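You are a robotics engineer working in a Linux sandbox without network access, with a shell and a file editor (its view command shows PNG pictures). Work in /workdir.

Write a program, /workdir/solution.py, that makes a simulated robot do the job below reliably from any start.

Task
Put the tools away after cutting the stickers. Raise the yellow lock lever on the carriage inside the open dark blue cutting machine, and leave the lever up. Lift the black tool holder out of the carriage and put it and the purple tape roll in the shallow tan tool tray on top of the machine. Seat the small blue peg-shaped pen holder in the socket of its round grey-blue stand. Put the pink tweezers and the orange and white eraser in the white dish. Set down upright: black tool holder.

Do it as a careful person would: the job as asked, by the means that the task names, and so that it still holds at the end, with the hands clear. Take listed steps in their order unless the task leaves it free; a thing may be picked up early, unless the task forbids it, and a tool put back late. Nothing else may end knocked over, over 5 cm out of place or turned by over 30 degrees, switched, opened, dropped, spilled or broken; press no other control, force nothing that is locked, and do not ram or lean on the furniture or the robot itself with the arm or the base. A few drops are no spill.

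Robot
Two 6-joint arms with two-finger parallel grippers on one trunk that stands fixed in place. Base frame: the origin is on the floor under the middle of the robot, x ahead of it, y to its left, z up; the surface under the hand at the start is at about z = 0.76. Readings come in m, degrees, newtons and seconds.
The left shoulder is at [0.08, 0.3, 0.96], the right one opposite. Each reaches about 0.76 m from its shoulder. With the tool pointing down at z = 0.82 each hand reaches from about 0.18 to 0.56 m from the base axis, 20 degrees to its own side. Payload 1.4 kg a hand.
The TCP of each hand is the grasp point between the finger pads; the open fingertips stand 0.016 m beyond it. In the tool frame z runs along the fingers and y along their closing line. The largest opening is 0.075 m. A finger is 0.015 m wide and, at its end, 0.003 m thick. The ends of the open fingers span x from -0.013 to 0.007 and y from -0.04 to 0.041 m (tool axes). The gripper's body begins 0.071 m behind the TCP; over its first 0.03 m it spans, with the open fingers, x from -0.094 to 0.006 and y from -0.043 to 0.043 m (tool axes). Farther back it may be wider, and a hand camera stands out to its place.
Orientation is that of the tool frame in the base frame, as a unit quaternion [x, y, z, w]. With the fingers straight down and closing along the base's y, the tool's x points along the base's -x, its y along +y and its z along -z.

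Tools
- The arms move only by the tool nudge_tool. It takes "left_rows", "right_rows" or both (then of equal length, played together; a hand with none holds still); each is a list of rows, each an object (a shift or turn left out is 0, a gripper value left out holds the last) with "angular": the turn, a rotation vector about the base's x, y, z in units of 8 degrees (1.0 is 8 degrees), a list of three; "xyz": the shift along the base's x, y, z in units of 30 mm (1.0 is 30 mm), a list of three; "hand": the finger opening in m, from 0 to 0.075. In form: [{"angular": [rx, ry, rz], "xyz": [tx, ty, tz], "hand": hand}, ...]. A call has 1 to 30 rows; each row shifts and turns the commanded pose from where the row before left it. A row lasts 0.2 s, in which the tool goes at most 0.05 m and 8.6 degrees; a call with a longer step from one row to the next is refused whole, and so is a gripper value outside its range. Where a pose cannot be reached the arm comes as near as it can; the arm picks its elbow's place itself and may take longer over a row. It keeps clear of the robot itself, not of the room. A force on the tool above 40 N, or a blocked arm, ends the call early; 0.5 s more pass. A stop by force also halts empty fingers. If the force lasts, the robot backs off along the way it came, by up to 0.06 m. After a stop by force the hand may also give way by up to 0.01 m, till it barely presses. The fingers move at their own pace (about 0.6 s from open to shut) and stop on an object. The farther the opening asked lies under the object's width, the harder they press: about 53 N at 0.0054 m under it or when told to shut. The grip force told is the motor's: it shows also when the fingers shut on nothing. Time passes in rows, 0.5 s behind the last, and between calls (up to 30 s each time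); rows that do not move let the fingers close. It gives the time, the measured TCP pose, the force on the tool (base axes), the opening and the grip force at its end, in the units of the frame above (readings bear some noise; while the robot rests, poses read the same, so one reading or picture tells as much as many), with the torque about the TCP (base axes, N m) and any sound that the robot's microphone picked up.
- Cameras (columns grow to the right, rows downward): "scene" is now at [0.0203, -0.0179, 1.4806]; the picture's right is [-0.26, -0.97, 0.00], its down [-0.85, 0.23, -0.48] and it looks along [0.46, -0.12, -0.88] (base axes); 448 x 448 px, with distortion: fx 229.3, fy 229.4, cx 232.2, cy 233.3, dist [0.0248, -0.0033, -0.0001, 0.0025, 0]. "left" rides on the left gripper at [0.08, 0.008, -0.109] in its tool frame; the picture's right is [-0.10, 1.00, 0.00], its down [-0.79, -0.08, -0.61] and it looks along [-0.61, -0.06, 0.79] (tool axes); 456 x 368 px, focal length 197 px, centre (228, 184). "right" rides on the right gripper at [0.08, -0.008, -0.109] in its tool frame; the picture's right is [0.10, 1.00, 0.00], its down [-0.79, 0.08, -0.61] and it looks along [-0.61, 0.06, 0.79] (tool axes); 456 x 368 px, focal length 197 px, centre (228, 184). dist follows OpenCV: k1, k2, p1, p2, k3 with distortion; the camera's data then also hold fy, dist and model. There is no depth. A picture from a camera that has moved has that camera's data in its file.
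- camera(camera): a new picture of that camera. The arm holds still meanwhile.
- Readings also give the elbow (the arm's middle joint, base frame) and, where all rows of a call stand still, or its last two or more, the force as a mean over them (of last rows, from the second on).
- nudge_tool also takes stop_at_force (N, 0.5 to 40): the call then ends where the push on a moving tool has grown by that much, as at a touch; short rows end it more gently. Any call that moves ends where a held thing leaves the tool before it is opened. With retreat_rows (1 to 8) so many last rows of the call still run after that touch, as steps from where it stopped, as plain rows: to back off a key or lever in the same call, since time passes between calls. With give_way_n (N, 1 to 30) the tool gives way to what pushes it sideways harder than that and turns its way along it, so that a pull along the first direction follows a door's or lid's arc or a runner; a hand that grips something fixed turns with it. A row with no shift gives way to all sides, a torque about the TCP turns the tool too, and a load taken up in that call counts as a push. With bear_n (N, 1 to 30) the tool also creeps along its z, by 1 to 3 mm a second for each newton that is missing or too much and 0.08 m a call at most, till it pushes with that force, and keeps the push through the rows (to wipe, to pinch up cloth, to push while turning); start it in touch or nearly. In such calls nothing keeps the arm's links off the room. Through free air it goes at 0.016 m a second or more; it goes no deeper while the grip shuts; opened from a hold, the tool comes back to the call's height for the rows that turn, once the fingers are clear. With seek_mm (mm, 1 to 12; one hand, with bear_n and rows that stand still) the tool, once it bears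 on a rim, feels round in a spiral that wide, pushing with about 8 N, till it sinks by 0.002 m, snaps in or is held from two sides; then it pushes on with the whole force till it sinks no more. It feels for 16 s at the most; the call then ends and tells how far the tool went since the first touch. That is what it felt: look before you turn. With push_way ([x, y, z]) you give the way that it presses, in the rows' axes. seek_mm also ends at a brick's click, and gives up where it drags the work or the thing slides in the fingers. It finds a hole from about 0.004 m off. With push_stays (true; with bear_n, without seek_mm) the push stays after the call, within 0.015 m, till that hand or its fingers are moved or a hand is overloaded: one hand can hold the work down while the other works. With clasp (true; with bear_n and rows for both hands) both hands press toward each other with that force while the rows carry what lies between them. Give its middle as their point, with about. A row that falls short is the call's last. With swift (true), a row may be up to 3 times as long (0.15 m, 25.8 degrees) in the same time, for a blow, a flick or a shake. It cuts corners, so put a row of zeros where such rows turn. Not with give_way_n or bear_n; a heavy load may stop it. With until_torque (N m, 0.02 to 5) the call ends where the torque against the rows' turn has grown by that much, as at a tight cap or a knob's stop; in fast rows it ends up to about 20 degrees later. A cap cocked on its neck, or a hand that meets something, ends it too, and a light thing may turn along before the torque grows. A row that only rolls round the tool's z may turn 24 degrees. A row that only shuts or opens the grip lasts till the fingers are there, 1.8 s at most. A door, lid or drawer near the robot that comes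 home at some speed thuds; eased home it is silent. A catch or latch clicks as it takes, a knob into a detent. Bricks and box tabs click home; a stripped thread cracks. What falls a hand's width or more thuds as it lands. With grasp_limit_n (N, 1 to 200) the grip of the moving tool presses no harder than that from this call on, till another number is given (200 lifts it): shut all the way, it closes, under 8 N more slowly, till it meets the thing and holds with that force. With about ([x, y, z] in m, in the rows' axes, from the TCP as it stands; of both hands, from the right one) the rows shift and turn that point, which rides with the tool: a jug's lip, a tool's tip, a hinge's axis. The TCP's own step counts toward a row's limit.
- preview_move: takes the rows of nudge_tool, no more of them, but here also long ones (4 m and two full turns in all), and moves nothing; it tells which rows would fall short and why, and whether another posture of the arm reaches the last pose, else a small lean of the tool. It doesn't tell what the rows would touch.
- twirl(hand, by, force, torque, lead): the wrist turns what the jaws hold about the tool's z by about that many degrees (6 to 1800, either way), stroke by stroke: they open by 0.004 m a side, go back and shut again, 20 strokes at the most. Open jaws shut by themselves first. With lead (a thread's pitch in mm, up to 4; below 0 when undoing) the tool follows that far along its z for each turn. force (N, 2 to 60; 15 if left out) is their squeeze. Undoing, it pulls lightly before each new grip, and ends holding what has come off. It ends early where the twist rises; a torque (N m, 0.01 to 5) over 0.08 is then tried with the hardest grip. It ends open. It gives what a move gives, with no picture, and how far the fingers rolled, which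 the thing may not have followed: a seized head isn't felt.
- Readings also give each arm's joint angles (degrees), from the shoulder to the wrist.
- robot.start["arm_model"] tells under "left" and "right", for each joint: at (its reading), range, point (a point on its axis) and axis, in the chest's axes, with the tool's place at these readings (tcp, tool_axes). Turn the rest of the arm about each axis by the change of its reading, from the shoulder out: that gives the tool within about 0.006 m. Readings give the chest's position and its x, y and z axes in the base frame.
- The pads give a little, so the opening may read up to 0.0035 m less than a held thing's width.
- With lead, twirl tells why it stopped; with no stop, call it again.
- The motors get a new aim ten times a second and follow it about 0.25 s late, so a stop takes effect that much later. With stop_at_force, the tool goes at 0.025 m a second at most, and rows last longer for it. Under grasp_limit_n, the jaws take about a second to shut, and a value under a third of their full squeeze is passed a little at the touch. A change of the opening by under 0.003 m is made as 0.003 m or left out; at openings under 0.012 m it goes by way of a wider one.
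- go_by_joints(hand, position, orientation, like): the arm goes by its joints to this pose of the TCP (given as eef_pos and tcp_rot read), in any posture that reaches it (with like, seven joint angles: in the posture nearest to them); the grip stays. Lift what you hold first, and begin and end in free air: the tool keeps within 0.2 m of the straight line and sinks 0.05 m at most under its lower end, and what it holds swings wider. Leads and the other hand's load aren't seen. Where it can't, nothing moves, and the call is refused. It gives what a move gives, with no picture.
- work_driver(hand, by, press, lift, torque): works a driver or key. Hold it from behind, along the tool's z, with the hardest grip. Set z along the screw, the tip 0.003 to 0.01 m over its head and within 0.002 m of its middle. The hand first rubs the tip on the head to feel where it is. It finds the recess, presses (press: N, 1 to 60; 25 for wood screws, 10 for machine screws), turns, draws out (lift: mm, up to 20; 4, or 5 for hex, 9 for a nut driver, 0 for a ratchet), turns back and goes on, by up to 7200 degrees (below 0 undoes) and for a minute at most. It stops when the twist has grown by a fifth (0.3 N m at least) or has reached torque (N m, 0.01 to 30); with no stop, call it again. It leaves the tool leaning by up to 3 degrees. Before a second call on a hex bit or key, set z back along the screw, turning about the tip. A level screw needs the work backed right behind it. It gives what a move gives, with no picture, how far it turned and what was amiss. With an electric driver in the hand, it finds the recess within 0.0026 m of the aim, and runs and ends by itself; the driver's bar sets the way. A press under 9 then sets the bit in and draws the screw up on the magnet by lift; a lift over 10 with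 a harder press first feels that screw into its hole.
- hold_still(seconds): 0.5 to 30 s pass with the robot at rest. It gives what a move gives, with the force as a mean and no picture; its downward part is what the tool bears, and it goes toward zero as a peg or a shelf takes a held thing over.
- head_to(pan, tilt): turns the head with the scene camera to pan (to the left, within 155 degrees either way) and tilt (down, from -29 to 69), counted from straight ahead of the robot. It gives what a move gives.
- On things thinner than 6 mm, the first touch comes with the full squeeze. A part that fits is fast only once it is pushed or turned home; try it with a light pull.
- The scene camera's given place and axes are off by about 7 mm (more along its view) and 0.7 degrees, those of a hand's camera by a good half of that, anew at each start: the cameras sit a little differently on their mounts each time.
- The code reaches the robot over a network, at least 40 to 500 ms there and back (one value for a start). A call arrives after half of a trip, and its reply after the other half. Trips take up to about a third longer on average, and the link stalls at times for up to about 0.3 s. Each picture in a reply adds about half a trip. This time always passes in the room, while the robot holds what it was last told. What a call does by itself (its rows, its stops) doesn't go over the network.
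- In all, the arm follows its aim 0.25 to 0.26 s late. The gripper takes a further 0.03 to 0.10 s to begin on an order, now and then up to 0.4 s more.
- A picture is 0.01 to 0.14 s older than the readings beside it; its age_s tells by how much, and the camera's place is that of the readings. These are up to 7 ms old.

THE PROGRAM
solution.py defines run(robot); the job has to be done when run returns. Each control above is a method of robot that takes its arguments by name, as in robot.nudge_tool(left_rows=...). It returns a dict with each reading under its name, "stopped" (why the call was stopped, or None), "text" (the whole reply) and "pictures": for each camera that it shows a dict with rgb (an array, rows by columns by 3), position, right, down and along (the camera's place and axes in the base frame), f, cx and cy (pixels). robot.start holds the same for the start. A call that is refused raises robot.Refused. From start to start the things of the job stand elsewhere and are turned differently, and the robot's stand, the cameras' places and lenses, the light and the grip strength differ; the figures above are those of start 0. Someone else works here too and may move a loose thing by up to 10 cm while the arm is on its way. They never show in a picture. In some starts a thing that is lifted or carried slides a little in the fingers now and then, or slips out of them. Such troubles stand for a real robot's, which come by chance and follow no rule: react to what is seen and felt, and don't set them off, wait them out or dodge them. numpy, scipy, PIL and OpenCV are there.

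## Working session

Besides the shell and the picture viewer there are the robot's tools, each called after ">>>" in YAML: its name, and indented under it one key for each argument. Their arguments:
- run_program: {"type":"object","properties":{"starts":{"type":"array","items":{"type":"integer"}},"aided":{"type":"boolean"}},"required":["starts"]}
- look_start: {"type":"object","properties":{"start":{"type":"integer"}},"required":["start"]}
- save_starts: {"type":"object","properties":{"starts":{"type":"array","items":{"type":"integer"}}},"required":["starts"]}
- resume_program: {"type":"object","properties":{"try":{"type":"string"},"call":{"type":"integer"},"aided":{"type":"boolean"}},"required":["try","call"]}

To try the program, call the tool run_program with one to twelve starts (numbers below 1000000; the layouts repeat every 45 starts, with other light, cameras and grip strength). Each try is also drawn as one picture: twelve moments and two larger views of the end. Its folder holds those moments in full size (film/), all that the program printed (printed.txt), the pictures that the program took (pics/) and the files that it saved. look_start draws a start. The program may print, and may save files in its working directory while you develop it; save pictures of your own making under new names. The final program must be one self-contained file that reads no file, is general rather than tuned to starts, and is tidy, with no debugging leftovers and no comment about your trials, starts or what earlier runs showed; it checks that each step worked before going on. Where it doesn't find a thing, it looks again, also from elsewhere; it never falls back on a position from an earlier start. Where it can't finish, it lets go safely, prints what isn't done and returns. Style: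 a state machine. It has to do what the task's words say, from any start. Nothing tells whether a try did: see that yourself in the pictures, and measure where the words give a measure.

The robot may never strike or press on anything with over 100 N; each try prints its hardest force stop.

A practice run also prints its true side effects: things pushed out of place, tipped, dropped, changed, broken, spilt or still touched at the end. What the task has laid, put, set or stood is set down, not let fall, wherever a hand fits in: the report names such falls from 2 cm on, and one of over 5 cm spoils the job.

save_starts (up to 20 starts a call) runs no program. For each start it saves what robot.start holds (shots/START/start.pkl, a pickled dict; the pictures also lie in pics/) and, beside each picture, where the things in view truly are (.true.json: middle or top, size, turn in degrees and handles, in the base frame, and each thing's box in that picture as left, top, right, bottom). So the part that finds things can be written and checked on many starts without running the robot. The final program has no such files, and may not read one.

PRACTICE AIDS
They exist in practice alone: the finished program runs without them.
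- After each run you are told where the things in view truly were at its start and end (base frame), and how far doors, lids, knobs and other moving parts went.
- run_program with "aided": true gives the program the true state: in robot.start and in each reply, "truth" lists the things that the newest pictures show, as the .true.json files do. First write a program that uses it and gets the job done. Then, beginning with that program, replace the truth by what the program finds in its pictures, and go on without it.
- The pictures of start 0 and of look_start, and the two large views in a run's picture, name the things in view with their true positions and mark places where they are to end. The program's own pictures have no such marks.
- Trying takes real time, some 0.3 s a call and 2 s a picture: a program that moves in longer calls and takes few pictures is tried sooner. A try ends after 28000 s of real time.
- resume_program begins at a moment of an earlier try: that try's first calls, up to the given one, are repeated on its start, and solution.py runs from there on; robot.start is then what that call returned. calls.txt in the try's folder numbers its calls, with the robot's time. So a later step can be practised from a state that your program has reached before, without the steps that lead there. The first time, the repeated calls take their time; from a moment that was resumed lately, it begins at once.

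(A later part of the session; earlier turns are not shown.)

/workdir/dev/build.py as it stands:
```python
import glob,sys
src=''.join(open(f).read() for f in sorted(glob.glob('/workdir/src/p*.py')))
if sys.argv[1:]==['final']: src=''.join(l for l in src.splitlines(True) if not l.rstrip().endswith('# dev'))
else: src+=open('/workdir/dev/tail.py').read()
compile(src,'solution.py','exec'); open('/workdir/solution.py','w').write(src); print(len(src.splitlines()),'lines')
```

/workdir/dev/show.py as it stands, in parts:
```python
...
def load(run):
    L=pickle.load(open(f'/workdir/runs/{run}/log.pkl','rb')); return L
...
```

```bash
cd /workdir && for d in runs/049_*; do echo "-- $d"; grep "plan \|drag \|resync\|SETBACK\|closed" $d/out.txt | cut -c1-110; python - $d <<'E'
import sys,pickle
L=pickle.load(open(sys.argv[1]+'/log.pkl','rb'))
for i,(n,kw,o) in enumerate(L):
    if not isinstance(o,str) and "robot's body" in o.get('text',''): print(i,[l for l in o['text'].split('\n') if "robot's body" in l][0][:160])
E
done
```

```text
-- runs/049_start124
 28   87 == drag tweezers
 28   87 drag left 30/-15 [43.3 25.   0. ]
 53  174 plan left 5:-97/35
 64  193   closed 9.2 [-0.1  0.  -0.1 -0.4 -0.4 -0.7]
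 82  231 SETBACK not all is in the dish
 88  260 plan right 7:-29/-16
 99  284   closed 21.4 [-0.   0.6 -0.3 -0.7 -0.4  1.5]
-- runs/049_start169
 27   80 == drag tweezers
 27   80 drag left 30/-25 [43.3 25.   0. ]
 50  174 plan right 3:88/26
 63  194   closed 9.1 [ 0.1  0.   0.2 -0.5  0.3  0.6]
 84  235 SETBACK not all is in the dish
 90  259 plan right 7:-30/-16
101  281   closed 21.5 [ 0.2  0.1 -0.   0.5 -0.6  2.3]
-- runs/049_start214
 27   77 == drag tweezers
 27   77 drag left 30/-25 [43.3 25.   0. ]
 52  157 plan left 6:-98/41
 63  174   closed 9.2 [-0.3  0.1  0.2  0.6  0.1  4.1]
 82  209 SETBACK not all is in the dish
 88  235 plan right 8:-29/-19
101  259   closed 21.5 [ 0.3  1.1  0.  -0.6  0.4  0.6]
-- runs/049_start34
 29   78 == drag tweezers
 29   78 drag left 30/-15 [43.3 25.   0. ]
 53  173 plan left 5:-98/38
 65  190   closed 9.2 [ 0.1  0.1  0.1 -1.5 -0.4  0.2]
 86  224 SETBACK not all is in the dish
 93  252 plan right 8:-27/-13
103  270   closed 21.6 [ 0.1  0.7  0.1 -0.7 -0.2  3.8]
```

```bash
cd /workdir && grep -l "left the tool" runs/*/printed.txt | wc -l; for f in $(grep -l "left the tool" runs/*/printed.txt); do d=${f%/printed.txt}; echo -n "${d#runs/}: "; if [ -f $d/out.txt ]; then grep -B6 "left the tool" $d/out.txt | grep "==\|SETBACK" | sed 's/  */ /g' | cut -c1-75 | tr '\n' ';'; else grep "left the tool" $f | cut -c1-70 | tr '\n' ';'; fi; grep -c "Not done" $f; done
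```

```text
10
015_start12: 244 571 == grasp tape roll;256 592 SETBACK the left arm was stopped: stopped in row 1 (left hand): the;2
021_start2: 196 398 == set_down eraser;197 402 SETBACK the right arm was stopped: stopped in row 8 (right hand): t;0
025_start35: 218 515 SETBACK the right arm was stopped: stopped in row 6 (right hand): t;0
032_start25: 250 532 == grasp pen holder;265 559 SETBACK the left arm was stopped: stopped in row 5 (left hand): the;0
032_start34: 268 563 == carry pen holder;269 566 SETBACK the left arm was stopped: stopped in row 14 (left hand): th;0
034_start47: 198 445 == set_down eraser;200 450 SETBACK the right arm was stopped: stopped in row 3 (right hand): t;0
042_start184: 391 790 SETBACK the right arm was stopped: stopped in row 8 (right hand): t;1
044_start208: Setback: the left arm was stopped: stopped in row 7 (left hand): the h;0
044_start210: Setback: the right arm was stopped: stopped in row 7 (right hand): the;1
044_start215: Setback: the right arm was stopped: stopped in row 9 (right hand): the;0
```

```bash
cd /workdir && python - <<'E'
import json,random
random.seed(5)
F={}
for s in (36,37,38,39,40,41,42,43,44,0,1,3):
    F[str(s)]={k:round(random.choice([random.uniform(.55,1),random.uniform(.55,1),random.uniform(1.05,1.4)]),2) for k in ('tape roll','pen holder','tweezers','eraser')}
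json.dump(F,open('dev/faults.json','w')); print(F)
E
python dev/build.py
```

```text
{'36': {'tape roll': 1.33, 'pen holder': 0.84, 'tweezers': 0.96, 'eraser': 0.94}, '37': {'tape roll': 0.65, 'pen holder': 1.1, 'tweezers': 0.75, 'eraser': 0.64}, '38': {'tape roll': 1.24, 'pen holder': 0.83, 'tweezers': 0.95, 'eraser': 0.97}, '39': {'tape roll': 1.05, 'pen holder': 0.58, 'tweezers': 1.22, 'eraser': 1.38}, '40': {'tape roll': 0.73, 'pen holder': 0.71, 'tweezers': 0.87, 'eraser': 0.97}, '41': {'tape roll': 0.95, 'pen holder': 0.89, 'tweezers': 0.98, 'eraser': 0.71}, '42': {'tape roll': 0.8, 'pen holder': 1.27, 'tweezers': 0.86, 'eraser': 0.59}, '43': {'tape roll': 0.82, 'pen holder': 1.39, 'tweezers': 0.56, 'eraser': 0.8}, '44': {'tape roll': 0.75, 'pen holder': 0.68, 'tweezers': 1.22, 'eraser': 0.69}, '0': {'tape roll': 0.6, 'pen holder': 0.83, 'tweezers': 1.24, 'eraser': 1.32}, '1': {'tape roll': 1.16, 'pen holder': 1.22, 'tweezers': 0.87, 'eraser': 0.56}, '3': {'tape roll': 1.15, 'pen holder': 1.17, 'tweezers': 0.71, 'eraser': 0.86}}
2248 lines
```

>>> run_program:
  starts: [36,37,38,39,40,41,42,43,44,0,1,3]
  aided: true

```text
start 36: the program ran to its end; ended at 564 s after 285 calls; force stops 0; side effects: none; picture: runs/050_start36/film.png
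truly, at the start (base frame, m): washi tape middle [0.494, 0.395, 0.767], turned 17.0 degrees; plotter tool tray top [0.703, 0.15, 0.886], turned -90.0 degrees; holder lock lever middle [0.628, 0.046, 0.84], turned to 0.0 degrees (shut 0.0, open 75.0); contour holder middle [0.629, 0.06, 0.829], turned -90.0 degrees; pen holder middle [0.302, 0.288, 0.785], turned -118.0 degrees; holder stand top [0.39, 0.15, 0.764], turned -90.0 degrees; craft tweezers middle [0.352, -0.143, 0.761], turned 15.0 degrees; sorting dish middle [0.45, -0.367, 0.781], turned -132.0 degrees; eraser middle [0.318, -0.206, 0.766], turned 166.0 degrees; tweezer leg middle [0.345, -0.144, 0.765], turned to -0.0 degrees (shut 0.0, open 3.0); notebook cover middle [0.662, -0.408, 0.772], turned to -0.0 degrees (shut 0.0, open 180.0); flowered notebook middle [0.662, -0.408, 0.765], turned -104.0 degrees; data lead connector middle [0.607, 0.614, 0.764], turned 117.0 degrees; start key middle [0.671, -0.09, 0.91], slid to -0.0 (shut 0.0, open 0.002); feed key middle [0.671, -0.048, 0.91], slid to -0.0 (shut 0.0, open 0.002); plotter front cover middle [0.496, 0.05, 0.783], turned to 119.6 degrees (shut 0.0, open 120.0)
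truly, at the end (base frame, m): washi tape middle [0.701, 0.123, 0.893], turned 29.0 degrees; plotter tool tray top [0.703, 0.15, 0.886], turned -90.0 degrees; holder lock lever middle [0.638, 0.032, 0.84], turned to 75.0 degrees (shut 0.0, open 75.0); contour holder middle [0.701, 0.22, 0.911], turned -91.0 degrees; pen holder middle [0.39, 0.151, 0.789], turned -118.0 degrees; holder stand top [0.39, 0.151, 0.764], turned -90.0 degrees; craft tweezers middle [0.462, -0.343, 0.797], turned 41.0 degrees; sorting dish middle [0.45, -0.367, 0.781], turned -132.0 degrees; eraser middle [0.457, -0.371, 0.777], turned -143.0 degrees; tweezer leg middle [0.457, -0.346, 0.79], turned to -0.0 degrees (shut 0.0, open 3.0)
truly, parts that move: holder lock lever turns from 0 (shut) to 75 (open) degrees: 0 at the start, 0 to 75 on the way, 75 at the end; tweezer leg turns from 0 (shut) to 3 (open) degrees: -0 at the start, -0 to -0 on the way, -0 at the end; notebook cover turns from 0 (shut) to 180 (open) degrees: -0 at the start, -0 to -0 on the way, -0 at the end; start key slides from 0 (shut) to 2 (open) mm: -0 at the start, -0 to -0 on the way, -0 at the end; feed key slides from 0 (shut) to 2 (open) mm: -0 at the start, -0 to -0 on the way, -0 at the end; plotter front cover turns from 0 (shut) to 120 (open) degrees: 119.6 at the start, 119.6 to 119.6 on the way, 119.6 at the end; plotter control panel turns from 12 (shut) to 62 (open) degrees: 12 at the start, 12 to 12 on the way, 12 at the end; home key slides from 0 (shut) to 2 (open) mm: -0 at the start, -0 to -0 on the way, -0 at the end
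Setback: the left arm was stopped: dropped
Setback: the left arm was stopped: dropped
Setback: the right arm was stopped: dropped
Setback: the right arm was stopped: dropped

start 37: the program ran to its end; ended at 690 s after 354 calls; force stops 0; side effects: none; picture: runs/050_start37/film.png
truly, at the start (base frame, m): washi tape middle [0.61, 0.397, 0.767], turned -120.0 degrees; plotter tool tray top [0.753, 0.1, 0.886], turned -90.0 degrees; holder lock lever middle [0.678, -0.004, 0.84], turned to 0.0 degrees (shut 0.0, open 75.0); contour holder middle [0.679, 0.01, 0.829], turned -90.0 degrees; pen holder middle [0.372, 0.242, 0.785], turned -93.0 degrees; holder stand top [0.44, 0.1, 0.764], turned -90.0 degrees; craft tweezers middle [0.377, -0.217, 0.761], turned 30.0 degrees; sorting dish middle [0.512, -0.363, 0.781], turned 152.0 degrees; eraser middle [0.373, -0.391, 0.766], turned 22.0 degrees; tweezer leg middle [0.371, -0.221, 0.765], turned to -0.0 degrees (shut 0.0, open 3.0); plotter front cover middle [0.546, 0.0, 0.783], turned to 119.6 degrees (shut 0.0, open 120.0); data lead connector middle [0.657, 0.564, 0.764], turned 117.0 degrees; notebook cover middle [0.712, -0.458, 0.772], turned to -0.0 degrees (shut 0.0, open 180.0); flowered notebook middle [0.712, -0.458, 0.765], turned -104.0 degrees; feed key middle [0.721, -0.098, 0.91], slid to -0.0 (shut 0.0, open 0.002); plotter control panel middle [0.753, -0.126, 0.911], turned to 12.0 degrees (shut 12.0, open 62.0)
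truly, at the end (base frame, m): washi tape middle [0.751, 0.071, 0.893], turned -144.0 degrees; plotter tool tray top [0.753, 0.1, 0.886], turned -90.0 degrees; holder lock lever middle [0.688, -0.019, 0.84], turned to 75.0 degrees (shut 0.0, open 75.0); contour holder middle [0.751, 0.17, 0.911], turned -97.0 degrees; pen holder middle [0.434, 0.102, 0.789], turned 176.0 degrees; holder stand top [0.433, 0.102, 0.764], turned -88.0 degrees; craft tweezers middle [0.513, -0.33, 0.793], turned 81.0 degrees; sorting dish middle [0.512, -0.363, 0.781], turned 152.0 degrees; eraser middle [0.527, -0.367, 0.779], turned 80.0 degrees
truly, parts that move: holder lock lever turns from 0 (shut) to 75 (open) degrees: 0 at the start, 0 to 75 on the way, 75 at the end; tweezer leg turns from 0 (shut) to 3 (open) degrees: -0 at the start, -0 to 3.2 on the way, -0 at the end; plotter front cover turns from 0 (shut) to 120 (open) degrees: 119.6 at the start, 119.6 to 119.6 on the way, 119.6 at the end; notebook cover turns from 0 (shut) to 180 (open) degrees: -0 at the start, -0 to -0 on the way, -0 at the end; feed key slides from 0 (shut) to 2 (open) mm: -0 at the start, -0 to -0 on the way, -0 at the end; plotter control panel turns from 12 (shut) to 62 (open) degrees: 12 at the start, 12 to 12 on the way, 12 at the end; home key slides from 0 (shut) to 2 (open) mm: -0 at the start, -0 to -0 on the way, -0 at the end; start key slides from 0 (shut) to 2 (open) mm: -0 at the start, -0 to -0 on the way, -0 at the end
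Setback: the left arm was stopped: dropped
Setback: the left arm was stopped: dropped
Setback: someone has moved the pen holder
Setback: the right arm was stopped: dropped
Setback: the right arm was stopped: dropped

start 38: the program ran to its end; ended at 599 s after 303 calls; force stops 0; side effects: none; picture: runs/050_start38/film.png
truly, at the start (base frame, m): washi tape middle [0.308, 0.314, 0.767], turned 18.0 degrees; plotter tool tray top [0.703, 0.1, 0.886], turned -90.0 degrees; holder lock lever middle [0.628, -0.004, 0.84], turned to 0.0 degrees (shut 0.0, open 75.0); contour holder middle [0.629, 0.01, 0.829], turned -90.0 degrees; pen holder middle [0.361, 0.175, 0.785], turned -107.0 degrees; holder stand top [0.39, 0.1, 0.764], turned -90.0 degrees; craft tweezers middle [0.306, -0.187, 0.761], turned -15.0 degrees; sorting dish middle [0.485, -0.379, 0.781], turned -67.0 degrees; eraser middle [0.343, -0.46, 0.766], turned 140.0 degrees; tweezer leg middle [0.299, -0.185, 0.765], turned to -0.0 degrees (shut 0.0, open 3.0); holder stand middle [0.39, 0.1, 0.775], turned -90.0 degrees; notebook cover middle [0.662, -0.458, 0.772], turned to -0.0 degrees (shut 0.0, open 180.0); plotter front cover middle [0.496, 0.0, 0.783], turned to 119.6 degrees (shut 0.0, open 120.0); flowered notebook middle [0.662, -0.458, 0.765], turned -104.0 degrees; data lead middle [0.685, 0.469, 0.763]; plotter control panel middle [0.703, -0.126, 0.911], turned to 12.0 degrees (shut 12.0, open 62.0)
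truly, at the end (base frame, m): washi tape middle [0.699, 0.07, 0.893], turned 56.0 degrees; plotter tool tray top [0.703, 0.1, 0.886], turned -90.0 degrees; holder lock lever middle [0.638, -0.018, 0.84], turned to 75.0 degrees (shut 0.0, open 75.0); contour holder middle [0.702, 0.17, 0.911], turned -97.0 degrees; pen holder middle [0.391, 0.099, 0.789], turned -77.0 degrees; holder stand top [0.392, 0.098, 0.764], turned -89.0 degrees; craft tweezers middle [0.472, -0.35, 0.792], turned 90.0 degrees; sorting dish middle [0.485, -0.379, 0.781], turned -67.0 degrees; eraser middle [0.497, -0.381, 0.777], turned -102.0 degrees; tweezer leg middle [0.472, -0.358, 0.793], turned to -0.0 degrees (shut 0.0, open 3.0)
truly, parts that move: holder lock lever turns from 0 (shut) to 75 (open) degrees: 0 at the start, 0 to 75 on the way, 75 at the end; tweezer leg turns from 0 (shut) to 3 (open) degrees: -0 at the start, -0 to 1.1 on the way, -0 at the end; notebook cover turns from 0 (shut) to 180 (open) degrees: -0 at the start, -0 to -0 on the way, -0 at the end; plotter front cover turns from 0 (shut) to 120 (open) degrees: 119.6 at the start, 119.6 to 119.6 on the way, 119.6 at the end; plotter control panel turns from 12 (shut) to 62 (open) degrees: 12 at the start, 12 to 12 on the way, 12 at the end; plotter carriage slides from -52 (shut) to 252 (open) mm: 90 at the start, 90 to 90.6 on the way, 90.6 at the end; power key slides from 0 (shut) to 2 (open) mm: -0 at the start, -0 to -0 on the way, -0 at the end; home key slides from 0 (shut) to 2 (open) mm: -0 at the start, -0 to -0 on the way, -0 at the end
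Setback: the left arm was stopped: dropped
Setback: the left arm was stopped: dropped
Setback: the right arm was stopped: dropped
Setback: the right arm was stopped: dropped

start 39: the program ran to its end; ended at 652 s after 305 calls; force stops 0; side effects: none; picture: runs/050_start39/film.png
truly, at the start (base frame, m): washi tape middle [0.28, 0.226, 0.767], turned -71.0 degrees; plotter tool tray top [0.653, 0.1, 0.886], turned -90.0 degrees; holder lock lever middle [0.578, -0.004, 0.84], turned to 0.0 degrees (shut 0.0, open 75.0); contour holder middle [0.579, 0.01, 0.829], turned -90.0 degrees; pen holder middle [0.383, 0.258, 0.785], turned 28.0 degrees; holder stand top [0.34, 0.1, 0.764], turned -90.0 degrees; craft tweezers middle [0.282, -0.118, 0.761], turned -74.0 degrees; sorting dish middle [0.392, -0.304, 0.781], turned 141.0 degrees; eraser middle [0.25, -0.395, 0.766], turned 160.0 degrees; holder stand middle [0.34, 0.1, 0.775], turned -90.0 degrees; tweezer leg middle [0.28, -0.111, 0.765], turned to -0.0 degrees (shut 0.0, open 3.0); start key middle [0.621, -0.14, 0.91], slid to -0.0 (shut 0.0, open 0.002); notebook cover middle [0.612, -0.458, 0.772], turned to -0.0 degrees (shut 0.0, open 180.0); flowered notebook middle [0.612, -0.458, 0.765], turned -104.0 degrees; feed key middle [0.621, -0.098, 0.91], slid to -0.0 (shut 0.0, open 0.002); plotter control panel middle [0.653, -0.126, 0.911], turned to 12.0 degrees (shut 12.0, open 62.0)
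truly, at the end (base frame, m): washi tape middle [0.654, 0.07, 0.893], turned -23.0 degrees; plotter tool tray top [0.653, 0.1, 0.886], turned -90.0 degrees; holder lock lever middle [0.588, -0.018, 0.84], turned to 75.0 degrees (shut 0.0, open 75.0); contour holder middle [0.654, 0.169, 0.911], turned -128.0 degrees; pen holder middle [0.337, 0.105, 0.789], turned 80.0 degrees; holder stand top [0.338, 0.104, 0.764], turned -89.0 degrees; craft tweezers middle [0.367, -0.312, 0.797], turned -139.0 degrees; sorting dish middle [0.392, -0.304, 0.781], turned 142.0 degrees; eraser middle [0.398, -0.311, 0.776], turned -134.0 degrees; tweezer leg middle [0.37, -0.308, 0.79], turned to -0.0 degrees (shut 0.0, open 3.0); data lead connector middle [0.557, 0.564, 0.764], turned 117.0 degrees
truly, parts that move: holder lock lever turns from 0 (shut) to 75 (open) degrees: 0 at the start, 0 to 75 on the way, 75 at the end; tweezer leg turns from 0 (shut) to 3 (open) degrees: -0 at the start, -0 to 1 on the way, -0 at the end; start key slides from 0 (shut) to 2 (open) mm: -0 at the start, -0 to -0 on the way, -0 at the end; notebook cover turns from 0 (shut) to 180 (open) degrees: -0 at the start, -0 to -0 on the way, -0 at the end; feed key slides from 0 (shut) to 2 (open) mm: -0 at the start, -0 to -0 on the way, -0 at the end; plotter control panel turns from 12 (shut) to 62 (open) degrees: 12 at the start, 12 to 12 on the way, 12 at the end; plotter front cover turns from 0 (shut) to 120 (open) degrees: 119.6 at the start, 119.6 to 119.6 on the way, 119.6 at the end; power key slides from 0 (shut) to 2 (open) mm: -0 at the start, -0 to -0 on the way, -0 at the end
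Setback: the left arm was stopped: dropped
Setback: the left arm was stopped: dropped
Setback: the right arm was stopped: dropped
Setback: the right arm was stopped: dropped

start 40: the program ran to its end; ended at 656 s after 332 calls; force stops 0; side effects: none; picture: runs/050_start40/film.png
truly, at the start (base frame, m): washi tape middle [0.424, 0.271, 0.767], turned -61.0 degrees; plotter tool tray top [0.703, 0.05, 0.886], turned -90.0 degrees; holder lock lever middle [0.628, -0.054, 0.84], turned to 0.0 degrees (shut 0.0, open 75.0); contour holder middle [0.629, -0.04, 0.829], turned -90.0 degrees; pen holder middle [0.336, 0.125, 0.785], turned 93.0 degrees; holder stand top [0.39, 0.05, 0.764], turned -90.0 degrees; craft tweezers middle [0.365, -0.309, 0.761], turned -92.0 degrees; sorting dish middle [0.427, -0.515, 0.781], turned 127.0 degrees; eraser middle [0.284, -0.336, 0.766], turned 87.0 degrees; tweezer leg middle [0.366, -0.302, 0.765], turned to -0.0 degrees (shut 0.0, open 3.0); holder stand middle [0.39, 0.05, 0.775], turned -90.0 degrees; plotter front cover middle [0.496, -0.05, 0.783], turned to 119.6 degrees (shut 0.0, open 120.0); data lead connector middle [0.607, 0.514, 0.764], turned 117.0 degrees; plotter control panel middle [0.703, -0.176, 0.911], turned to 12.0 degrees (shut 12.0, open 62.0); data lead middle [0.685, 0.419, 0.763]; notebook cover middle [0.662, -0.508, 0.772], turned to -0.0 degrees (shut 0.0, open 180.0)
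truly, at the end (base frame, m): washi tape middle [0.7, 0.017, 0.893], turned -29.0 degrees; plotter tool tray top [0.703, 0.05, 0.886], turned -90.0 degrees; holder lock lever middle [0.638, -0.068, 0.84], turned to 74.6 degrees (shut 0.0, open 75.0); contour holder middle [0.702, 0.119, 0.911], turned -81.0 degrees; pen holder middle [0.392, 0.049, 0.789], turned 72.0 degrees; holder stand top [0.391, 0.049, 0.764], turned -89.0 degrees; craft tweezers middle [0.42, -0.545, 0.794], turned 36.0 degrees; sorting dish middle [0.427, -0.515, 0.781], turned 127.0 degrees; eraser middle [0.423, -0.507, 0.776], turned -148.0 degrees; tweezer leg middle [0.415, -0.548, 0.8], turned to -0.0 degrees (shut 0.0, open 3.0)
truly, parts that move: holder lock lever turns from 0 (shut) to 75 (open) degrees: 0 at the start, 0 to 74.6 on the way, 74.6 at the end; tweezer leg turns from 0 (shut) to 3 (open) degrees: -0 at the start, -0 to 0.1 on the way, -0 at the end; plotter front cover turns from 0 (shut) to 120 (open) degrees: 119.6 at the start, 119.6 to 119.6 on the way, 119.6 at the end; plotter control panel turns from 12 (shut) to 62 (open) degrees: 12 at the start, 12 to 12 on the way, 12 at the end; notebook cover turns from 0 (shut) to 180 (open) degrees: -0 at the start, -0 to -0 on the way, -0 at the end; plotter carriage slides from -52 (shut) to 252 (open) mm: 90 at the start, 90 to 90.1 on the way, 90.1 at the end; power key slides from 0 (shut) to 2 (open) mm: -0 at the start, -0 to -0 on the way, -0 at the end; home key slides from 0 (shut) to 2 (open) mm: -0 at the start, -0 to -0 on the way, -0 at the end
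Setback: the left arm was stopped: dropped
Setback: the left arm was stopped: dropped
Setback: the right arm was stopped: dropped
Setback: the right arm was stopped: stopped in row 5 (right hand): the held thing left the tool; the commanded pose is now the measured one
Setback: the right arm was stopped: dropped

start 41: the program ran to its end; ended at 646 s after 292 calls; force stops 0; side effects: none; picture: runs/050_start41/film.png
truly, at the start (base frame, m): washi tape middle [0.513, 0.392, 0.767], turned -64.0 degrees; plotter tool tray top [0.753, 0.1, 0.886], turned -90.0 degrees; holder lock lever middle [0.678, -0.004, 0.84], turned to 0.0 degrees (shut 0.0, open 75.0); contour holder middle [0.679, 0.01, 0.829], turned -90.0 degrees; pen holder middle [0.37, 0.276, 0.785], turned 83.0 degrees; holder stand top [0.44, 0.1, 0.764], turned -90.0 degrees; craft tweezers middle [0.414, -0.051, 0.761], turned -17.0 degrees; sorting dish middle [0.514, -0.404, 0.781], turned -90.0 degrees; eraser middle [0.395, -0.312, 0.766], turned -56.0 degrees; tweezer leg middle [0.406, -0.049, 0.765], turned to -0.0 degrees (shut 0.0, open 3.0); plotter front cover middle [0.546, 0.0, 0.783], turned to 119.6 degrees (shut 0.0, open 120.0); data lead connector middle [0.657, 0.564, 0.764], turned 117.0 degrees; notebook cover middle [0.712, -0.458, 0.772], turned to -0.0 degrees (shut 0.0, open 180.0); feed key middle [0.721, -0.098, 0.91], slid to -0.0 (shut 0.0, open 0.002); plotter control panel middle [0.753, -0.126, 0.911], turned to 12.0 degrees (shut 12.0, open 62.0); holder stand middle [0.44, 0.1, 0.775], turned -90.0 degrees
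truly, at the end (base frame, m): washi tape middle [0.753, 0.072, 0.893], turned -74.0 degrees; plotter tool tray top [0.753, 0.1, 0.886], turned -90.0 degrees; holder lock lever middle [0.688, -0.02, 0.84], turned to 75.0 degrees (shut 0.0, open 75.0); contour holder middle [0.754, 0.17, 0.911], turned -96.0 degrees; pen holder middle [0.439, 0.101, 0.789], turned 112.0 degrees; holder stand top [0.439, 0.101, 0.764], turned -89.0 degrees; craft tweezers middle [0.524, -0.382, 0.797], turned 40.0 degrees; sorting dish middle [0.514, -0.404, 0.781], turned -89.0 degrees; eraser middle [0.518, -0.407, 0.775], turned 50.0 degrees; tweezer leg middle [0.52, -0.386, 0.791], turned to -0.0 degrees (shut 0.0, open 3.0)
truly, parts that move: holder lock lever turns from 0 (shut) to 75 (open) degrees: 0 at the start, 0 to 75 on the way, 75 at the end; tweezer leg turns from 0 (shut) to 3 (open) degrees: -0 at the start, -0 to 0.1 on the way, -0 at the end; plotter front cover turns from 0 (shut) to 120 (open) degrees: 119.6 at the start, 119.6 to 119.6 on the way, 119.6 at the end; notebook cover turns from 0 (shut) to 180 (open) degrees: -0 at the start, -0 to -0 on the way, -0 at the end; feed key slides from 0 (shut) to 2 (open) mm: -0 at the start, -0 to -0 on the way, -0 at the end; plotter control panel turns from 12 (shut) to 62 (open) degrees: 12 at the start, 12 to 12 on the way, 12 at the end; plotter carriage slides from -52 (shut) to 252 (open) mm: 90 at the start, 90 to 92.2 on the way, 92.2 at the end; home key slides from 0 (shut) to 2 (open) mm: -0 at the start, -0 to -0 on the way, -0 at the end
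Setback: the left arm was stopped: dropped
Setback: the left arm was stopped: dropped
Setback: the right arm was stopped: dropped
Setback: the right arm was stopped: dropped

start 42: the program ran to its end; ended at 624 s after 316 calls; force stops 0; side effects: none; picture: runs/050_start42/film.png
truly, at the start (base frame, m): washi tape middle [0.456, 0.449, 0.767], turned -86.0 degrees; plotter tool tray top [0.703, 0.15, 0.886], turned -90.0 degrees; holder lock lever middle [0.628, 0.046, 0.84], turned to 0.0 degrees (shut 0.0, open 75.0); contour holder middle [0.629, 0.06, 0.829], turned -90.0 degrees; pen holder middle [0.327, 0.165, 0.785], turned 124.0 degrees; holder stand top [0.39, 0.15, 0.764], turned -90.0 degrees; craft tweezers middle [0.337, -0.141, 0.761], turned -112.0 degrees; sorting dish middle [0.493, -0.308, 0.781], turned 103.0 degrees; eraser middle [0.309, -0.308, 0.766], turned 147.0 degrees; tweezer leg middle [0.34, -0.134, 0.765], turned to -0.0 degrees (shut 0.0, open 3.0); notebook cover middle [0.662, -0.408, 0.772], turned to -0.0 degrees (shut 0.0, open 180.0); flowered notebook middle [0.662, -0.408, 0.765], turned -104.0 degrees; data lead connector middle [0.607, 0.614, 0.764], turned 117.0 degrees; start key middle [0.671, -0.09, 0.91], slid to -0.0 (shut 0.0, open 0.002); feed key middle [0.671, -0.048, 0.91], slid to -0.0 (shut 0.0, open 0.002); plotter front cover middle [0.496, 0.05, 0.783], turned to 119.6 degrees (shut 0.0, open 120.0)
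truly, at the end (base frame, m): washi tape middle [0.7, 0.121, 0.893], turned -55.0 degrees; plotter tool tray top [0.703, 0.15, 0.886], turned -90.0 degrees; holder lock lever middle [0.638, 0.033, 0.84], turned to 74.6 degrees (shut 0.0, open 75.0); contour holder middle [0.699, 0.221, 0.911], turned -98.0 degrees; pen holder middle [0.39, 0.15, 0.789], turned 135.0 degrees; holder stand top [0.39, 0.149, 0.764], turned -89.0 degrees; craft tweezers middle [0.509, -0.288, 0.793], turned -149.0 degrees; sorting dish middle [0.493, -0.308, 0.781], turned 103.0 degrees; eraser middle [0.502, -0.316, 0.778], turned -150.0 degrees
truly, parts that move: holder lock lever turns from 0 (shut) to 75 (open) degrees: 0 at the start, 0 to 74.6 on the way, 74.6 at the end; tweezer leg turns from 0 (shut) to 3 (open) degrees: -0 at the start, -0 to 0.1 on the way, -0 at the end; notebook cover turns from 0 (shut) to 180 (open) degrees: -0 at the start, -0 to -0 on the way, -0 at the end; start key slides from 0 (shut) to 2 (open) mm: -0 at the start, -0 to -0 on the way, -0 at the end; feed key slides from 0 (shut) to 2 (open) mm: -0 at the start, -0 to -0 on the way, -0 at the end; plotter front cover turns from 0 (shut) to 120 (open) degrees: 119.6 at the start, 119.6 to 119.6 on the way, 119.6 at the end; plotter control panel turns from 12 (shut) to 62 (open) degrees: 12 at the start, 12 to 12 on the way, 12 at the end; home key slides from 0 (shut) to 2 (open) mm: -0 at the start, -0 to -0 on the way, -0 at the end
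Setback: the left arm was stopped: dropped
Setback: the left arm was stopped: dropped
Setback: the right arm was stopped: dropped
Setback: the right arm was stopped: dropped

start 43: the program ran to its end; ended at 766 s after 340 calls; force stops 0; side effects: none; picture: runs/050_start43/film.png
truly, at the start (base frame, m): washi tape middle [0.45, 0.359, 0.767], turned 122.0 degrees; plotter tool tray top [0.653, 0.1, 0.886], turned -90.0 degrees; holder lock lever middle [0.578, -0.004, 0.84], turned to 0.0 degrees (shut 0.0, open 75.0); contour holder middle [0.579, 0.01, 0.829], turned -90.0 degrees; pen holder middle [0.263, 0.225, 0.785], turned -81.0 degrees; holder stand top [0.34, 0.1, 0.764], turned -90.0 degrees; sorting dish middle [0.385, -0.464, 0.781], turned 127.0 degrees; eraser middle [0.322, -0.258, 0.766], turned -116.0 degrees; holder stand middle [0.34, 0.1, 0.775], turned -90.0 degrees; start key middle [0.621, -0.14, 0.91], slid to -0.0 (shut 0.0, open 0.002); notebook cover middle [0.612, -0.458, 0.772], turned to -0.0 degrees (shut 0.0, open 180.0); flowered notebook middle [0.612, -0.458, 0.765], turned -104.0 degrees; feed key middle [0.621, -0.098, 0.91], slid to -0.0 (shut 0.0, open 0.002); plotter control panel middle [0.653, -0.126, 0.911], turned to 12.0 degrees (shut 12.0, open 62.0); data lead middle [0.635, 0.469, 0.763]; plotter front cover middle [0.446, 0.0, 0.783], turned to 119.6 degrees (shut 0.0, open 120.0)
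truly, at the end (base frame, m): washi tape middle [0.655, 0.071, 0.893], turned 142.0 degrees; plotter tool tray top [0.653, 0.1, 0.886], turned -90.0 degrees; holder lock lever middle [0.588, -0.021, 0.84], turned to 75.0 degrees (shut 0.0, open 75.0); contour holder middle [0.649, 0.171, 0.911], turned -126.0 degrees; pen holder middle [0.342, 0.1, 0.789], turned -38.0 degrees; holder stand top [0.341, 0.101, 0.764], turned -89.0 degrees; craft tweezers middle [0.357, -0.465, 0.794], turned -142.0 degrees; sorting dish middle [0.384, -0.464, 0.781], turned 129.0 degrees; eraser middle [0.392, -0.476, 0.778], turned -140.0 degrees; tweezer leg middle [0.364, -0.46, 0.796], turned to -0.0 degrees (shut 0.0, open 3.0); data lead connector middle [0.557, 0.564, 0.764], turned 117.0 degrees
truly, parts that move: holder lock lever turns from 0 (shut) to 75 (open) degrees: 0 at the start, 0 to 75 on the way, 75 at the end; start key slides from 0 (shut) to 2 (open) mm: -0 at the start, -0 to -0 on the way, -0 at the end; notebook cover turns from 0 (shut) to 180 (open) degrees: -0 at the start, -0 to -0 on the way, -0 at the end; feed key slides from 0 (shut) to 2 (open) mm: -0 at the start, -0 to -0 on the way, -0 at the end; plotter control panel turns from 12 (shut) to 62 (open) degrees: 12 at the start, 12 to 12 on the way, 12 at the end; plotter front cover turns from 0 (shut) to 120 (open) degrees: 119.6 at the start, 119.6 to 119.6 on the way, 119.6 at the end; tweezer leg turns from 0 (shut) to 3 (open) degrees: -0 at the start, -0 to 3.2 on the way, -0 at the end; plotter carriage slides from -52 (shut) to 252 (open) mm: 90 at the start, 90 to 93.3 on the way, 92.9 at the end
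Setback: the left arm was stopped: dropped
Setback: the left arm was stopped: dropped
Setback: the right arm was stopped: dropped
Setback: the right arm was stopped: stopped in row 2 (right hand): the held thing left the tool; the commanded pose is now the measured one
Setback: the right arm was stopped: dropped

start 44: the program ran to its end; ended at 683 s after 304 calls; force stops 0; side effects: none; picture: runs/050_start44/film.png
truly, at the start (base frame, m): washi tape middle [0.339, 0.294, 0.767], turned -125.0 degrees; plotter tool tray top [0.703, 0.15, 0.886], turned -90.0 degrees; holder lock lever middle [0.628, 0.046, 0.84], turned to 0.0 degrees (shut 0.0, open 75.0); contour holder middle [0.629, 0.06, 0.829], turned -90.0 degrees; pen holder middle [0.39, 0.379, 0.785], turned -170.0 degrees; holder stand top [0.39, 0.15, 0.764], turned -90.0 degrees; craft tweezers middle [0.294, -0.074, 0.761], turned -51.0 degrees; sorting dish middle [0.455, -0.311, 0.781], turned 22.0 degrees; eraser middle [0.319, -0.39, 0.766], turned -165.0 degrees; holder stand middle [0.39, 0.15, 0.775], turned -90.0 degrees; tweezer leg middle [0.289, -0.068, 0.765], turned to -0.0 degrees (shut 0.0, open 3.0); plotter front cover middle [0.496, 0.05, 0.783], turned to 119.6 degrees (shut 0.0, open 120.0); notebook cover middle [0.662, -0.408, 0.772], turned to -0.0 degrees (shut 0.0, open 180.0); flowered notebook middle [0.662, -0.408, 0.765], turned -104.0 degrees; home key middle [0.671, -0.132, 0.91], slid to -0.0 (shut 0.0, open 0.002); start key middle [0.671, -0.09, 0.91], slid to -0.0 (shut 0.0, open 0.002)
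truly, at the end (base frame, m): washi tape middle [0.701, 0.12, 0.893], turned 178.0 degrees; plotter tool tray top [0.703, 0.15, 0.886], turned -90.0 degrees; holder lock lever middle [0.638, 0.031, 0.84], turned to 74.5 degrees (shut 0.0, open 75.0); contour holder middle [0.701, 0.219, 0.911], turned -100.0 degrees; pen holder middle [0.388, 0.152, 0.789], turned -131.0 degrees; holder stand top [0.388, 0.151, 0.764], turned -89.0 degrees; craft tweezers middle [0.47, -0.281, 0.794], turned -148.0 degrees; sorting dish middle [0.455, -0.31, 0.781], turned 20.0 degrees; eraser middle [0.461, -0.317, 0.776], turned -149.0 degrees
truly, parts that move: holder lock lever turns from 0 (shut) to 75 (open) degrees: 0 at the start, 0 to 75 on the way, 74.5 at the end; tweezer leg turns from 0 (shut) to 3 (open) degrees: -0 at the start, -0 to 0.6 on the way, -0 at the end; plotter front cover turns from 0 (shut) to 120 (open) degrees: 119.6 at the start, 119.6 to 119.6 on the way, 119.6 at the end; notebook cover turns from 0 (shut) to 180 (open) degrees: -0 at the start, -0 to -0 on the way, -0 at the end; home key slides from 0 (shut) to 2 (open) mm: -0 at the start, -0 to -0 on the way, -0 at the end; start key slides from 0 (shut) to 2 (open) mm: -0 at the start, -0 to -0 on the way, -0 at the end; feed key slides from 0 (shut) to 2 (open) mm: -0 at the start, -0 to -0 on the way, -0 at the end; plotter control panel turns from 12 (shut) to 62 (open) degrees: 12 at the start, 12 to 12 on the way, 12 at the end
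Setback: the left arm was stopped: dropped
Setback: the left arm was stopped: dropped
Setback: someone has moved the tweezers
Setback: the right arm was stopped: dropped
Setback: the right arm was stopped: dropped

start 0: the program ran to its end; ended at 619 s after 307 calls; force stops 0; side effects: none; picture: runs/050_start0/film.png
truly, at the start (base frame, m): washi tape middle [0.39, 0.284, 0.767], turned 60.0 degrees; plotter tool tray top [0.653, 0.0, 0.886], turned -90.0 degrees; holder lock lever middle [0.578, -0.104, 0.84], turned to 0.0 degrees (shut 0.0, open 75.0); contour holder middle [0.579, -0.09, 0.829], turned -90.0 degrees; pen holder middle [0.341, 0.179, 0.785], turned 179.0 degrees; holder stand top [0.34, 0.0, 0.764], turned -90.0 degrees; craft tweezers middle [0.389, -0.368, 0.761], turned 179.0 degrees; sorting dish middle [0.422, -0.491, 0.781], turned 41.0 degrees; eraser middle [0.253, -0.424, 0.766], turned -42.0 degrees; tweezer leg middle [0.397, -0.368, 0.765], turned to -0.0 degrees (shut 0.0, open 3.0); plotter front cover middle [0.446, -0.1, 0.783], turned to 119.6 degrees (shut 0.0, open 120.0); data lead connector middle [0.557, 0.464, 0.764], turned 117.0 degrees; plotter control panel middle [0.653, -0.226, 0.911], turned to 12.0 degrees (shut 12.0, open 62.0); data lead middle [0.635, 0.369, 0.763]; paper offcut middle [0.654, 0.35, 0.761], its own corners [[0.658, 0.379, 0.76], [0.627, 0.341, 0.76], [0.65, 0.322, 0.76], [0.682, 0.36, 0.76]], 100% lying open; plotter carriage middle [0.601, -0.091, 0.837], slid to 0.09 (shut -0.052, open 0.252)
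truly, at the end (base frame, m): washi tape middle [0.655, 0.028, 0.893], turned 110.0 degrees; plotter tool tray top [0.653, 0.0, 0.886], turned -90.0 degrees; holder lock lever middle [0.588, -0.121, 0.84], turned to 75.0 degrees (shut 0.0, open 75.0); contour holder middle [0.653, -0.071, 0.911], turned -47.0 degrees; pen holder middle [0.34, -0.003, 0.789], turned -21.0 degrees; holder stand top [0.339, -0.002, 0.764], turned -89.0 degrees; craft tweezers middle [0.388, -0.486, 0.794], turned -151.0 degrees; sorting dish middle [0.422, -0.491, 0.781], turned 41.0 degrees; eraser middle [0.43, -0.499, 0.777], turned 44.0 degrees; tweezer leg middle [0.396, -0.483, 0.796], turned to -0.0 degrees (shut 0.0, open 3.0)
truly, parts that move: holder lock lever turns from 0 (shut) to 75 (open) degrees: 0 at the start, 0 to 75 on the way, 75 at the end; tweezer leg turns from 0 (shut) to 3 (open) degrees: -0 at the start, -0 to 1 on the way, -0 at the end; plotter front cover turns from 0 (shut) to 120 (open) degrees: 119.6 at the start, 119.6 to 119.6 on the way, 119.6 at the end; plotter control panel turns from 12 (shut) to 62 (open) degrees: 12 at the start, 12 to 12 on the way, 12 at the end; plotter carriage slides from -52 (shut) to 252 (open) mm: 90 at the start, 89.9 to 93.6 on the way, 93.6 at the end; notebook cover turns from 0 (shut) to 180 (open) degrees: -0 at the start, -0 to -0 on the way, -0 at the end; home key slides from 0 (shut) to 2 (open) mm: -0 at the start, -0 to -0 on the way, -0 at the end; start key slides from 0 (shut) to 2 (open) mm: -0 at the start, -0 to -0 on the way, -0 at the end
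Setback: the left arm was stopped: dropped
Setback: the left arm was stopped: dropped
Setback: the right arm was stopped: dropped
Setback: the right arm was stopped: dropped

start 1: the program ran to its end; ended at 638 s after 290 calls; force stops 0; side effects: none; picture: runs/050_start1/film.png
truly, at the start (base frame, m): washi tape middle [0.502, 0.254, 0.767], turned 180.0 degrees; plotter tool tray top [0.753, 0.1, 0.886], turned -90.0 degrees; holder lock lever middle [0.678, -0.004, 0.84], turned to 0.0 degrees (shut 0.0, open 75.0); contour holder middle [0.679, 0.01, 0.829], turned -90.0 degrees; pen holder middle [0.506, 0.341, 0.785], turned 30.0 degrees; holder stand top [0.44, 0.1, 0.764], turned -90.0 degrees; craft tweezers middle [0.36, -0.187, 0.761], turned -96.0 degrees; sorting dish middle [0.513, -0.33, 0.781], turned 79.0 degrees; eraser middle [0.351, -0.307, 0.766], turned -121.0 degrees; tweezer leg middle [0.361, -0.18, 0.765], turned to -0.0 degrees (shut 0.0, open 3.0); holder stand middle [0.44, 0.1, 0.775], turned -90.0 degrees; plotter front cover middle [0.546, 0.0, 0.783], turned to 119.6 degrees (shut 0.0, open 120.0); notebook cover middle [0.712, -0.458, 0.772], turned to -0.0 degrees (shut 0.0, open 180.0); feed key middle [0.721, -0.098, 0.91], slid to -0.0 (shut 0.0, open 0.002); data lead connector middle [0.657, 0.564, 0.764], turned 117.0 degrees; plotter control panel middle [0.753, -0.126, 0.911], turned to 12.0 degrees (shut 12.0, open 62.0)
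truly, at the end (base frame, m): washi tape middle [0.753, 0.071, 0.893], turned -123.0 degrees; plotter tool tray top [0.753, 0.1, 0.886], turned -90.0 degrees; holder lock lever middle [0.688, -0.019, 0.84], turned to 75.0 degrees (shut 0.0, open 75.0); contour holder middle [0.756, 0.169, 0.911], turned -98.0 degrees; pen holder middle [0.44, 0.102, 0.789], turned 40.0 degrees; holder stand top [0.44, 0.102, 0.764], turned -88.0 degrees; craft tweezers middle [0.507, -0.305, 0.793], turned -105.0 degrees; sorting dish middle [0.512, -0.331, 0.781], turned 82.0 degrees; eraser middle [0.527, -0.339, 0.779], turned -115.0 degrees
truly, parts that move: holder lock lever turns from 0 (shut) to 75 (open) degrees: 0 at the start, 0 to 75 on the way, 75 at the end; tweezer leg turns from 0 (shut) to 3 (open) degrees: -0 at the start, -0 to -0 on the way, -0 at the end; plotter front cover turns from 0 (shut) to 120 (open) degrees: 119.6 at the start, 119.6 to 119.6 on the way, 119.6 at the end; notebook cover turns from 0 (shut) to 180 (open) degrees: -0 at the start, -0 to -0 on the way, -0 at the end; feed key slides from 0 (shut) to 2 (open) mm: -0 at the start, -0 to -0 on the way, -0 at the end; plotter control panel turns from 12 (shut) to 62 (open) degrees: 12 at the start, 12 to 12 on the way, 12 at the end; plotter carriage slides from -52 (shut) to 252 (open) mm: 90 at the start, 90 to 91 on the way, 91 at the end; home key slides from 0 (shut) to 2 (open) mm: -0 at the start, -0 to -0 on the way, -0 at the end
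Setback: the left arm was stopped: dropped
Setback: the left arm was stopped: dropped
Setback: the right arm was stopped: dropped
Setback: the right arm was stopped: dropped

start 3: the program ran to its end; ended at 747 s after 326 calls; force stops 0; side effects: none; picture: runs/050_start3/film.png
truly, at the start (base frame, m): washi tape middle [0.427, 0.295, 0.767], turned 25.0 degrees; plotter tool tray top [0.753, 0.1, 0.886], turned -90.0 degrees; holder lock lever middle [0.678, -0.004, 0.84], turned to 0.0 degrees (shut 0.0, open 75.0); contour holder middle [0.679, 0.01, 0.829], turned -90.0 degrees; pen holder middle [0.349, 0.241, 0.785], turned 82.0 degrees; holder stand top [0.44, 0.1, 0.764], turned -90.0 degrees; craft tweezers middle [0.383, -0.23, 0.761], turned 97.0 degrees; sorting dish middle [0.504, -0.373, 0.781], turned -180.0 degrees; eraser middle [0.356, -0.423, 0.766], turned -34.0 degrees; tweezer leg middle [0.384, -0.238, 0.765], turned to -0.0 degrees (shut 0.0, open 3.0); holder stand middle [0.44, 0.1, 0.775], turned -90.0 degrees; plotter front cover middle [0.546, 0.0, 0.783], turned to 119.6 degrees (shut 0.0, open 120.0); start key middle [0.721, -0.14, 0.91], slid to -0.0 (shut 0.0, open 0.002); notebook cover middle [0.712, -0.458, 0.772], turned to -0.0 degrees (shut 0.0, open 180.0); feed key middle [0.721, -0.098, 0.91], slid to -0.0 (shut 0.0, open 0.002); data lead connector middle [0.657, 0.564, 0.764], turned 117.0 degrees
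truly, at the end (base frame, m): washi tape middle [0.75, 0.074, 0.893], turned 46.0 degrees; plotter tool tray top [0.753, 0.1, 0.886], turned -90.0 degrees; holder lock lever middle [0.688, -0.018, 0.84], turned to 74.9 degrees (shut 0.0, open 75.0); contour holder middle [0.751, 0.169, 0.911], turned -89.0 degrees; pen holder middle [0.441, 0.099, 0.789], turned -114.0 degrees; holder stand top [0.441, 0.1, 0.764], turned -90.0 degrees; craft tweezers middle [0.519, -0.357, 0.792], turned -145.0 degrees; sorting dish middle [0.504, -0.373, 0.781], turned -180.0 degrees; eraser middle [0.508, -0.379, 0.776], turned 39.0 degrees; tweezer leg middle [0.524, -0.353, 0.799], turned to -0.0 degrees (shut 0.0, open 3.0)
truly, parts that move: holder lock lever turns from 0 (shut) to 75 (open) degrees: 0 at the start, 0 to 75 on the way, 74.9 at the end; tweezer leg turns from 0 (shut) to 3 (open) degrees: -0 at the start, -0 to 1.1 on the way, -0 at the end; plotter front cover turns from 0 (shut) to 120 (open) degrees: 119.6 at the start, 119.6 to 119.6 on the way, 119.6 at the end; start key slides from 0 (shut) to 2 (open) mm: -0 at the start, -0 to -0 on the way, -0 at the end; notebook cover turns from 0 (shut) to 180 (open) degrees: -0 at the start, -0 to -0 on the way, -0 at the end; feed key slides from 0 (shut) to 2 (open) mm: -0 at the start, -0 to -0 on the way, -0 at the end; plotter control panel turns from 12 (shut) to 62 (open) degrees: 12 at the start, 12 to 12 on the way, 12 at the end; home key slides from 0 (shut) to 2 (open) mm: -0 at the start, -0 to -0 on the way, -0 at the end
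Setback: the left arm was stopped: dropped
Setback: the left arm was stopped: dropped
Setback: the right arm was stopped: dropped
Setback: the right arm was stopped: dropped
```

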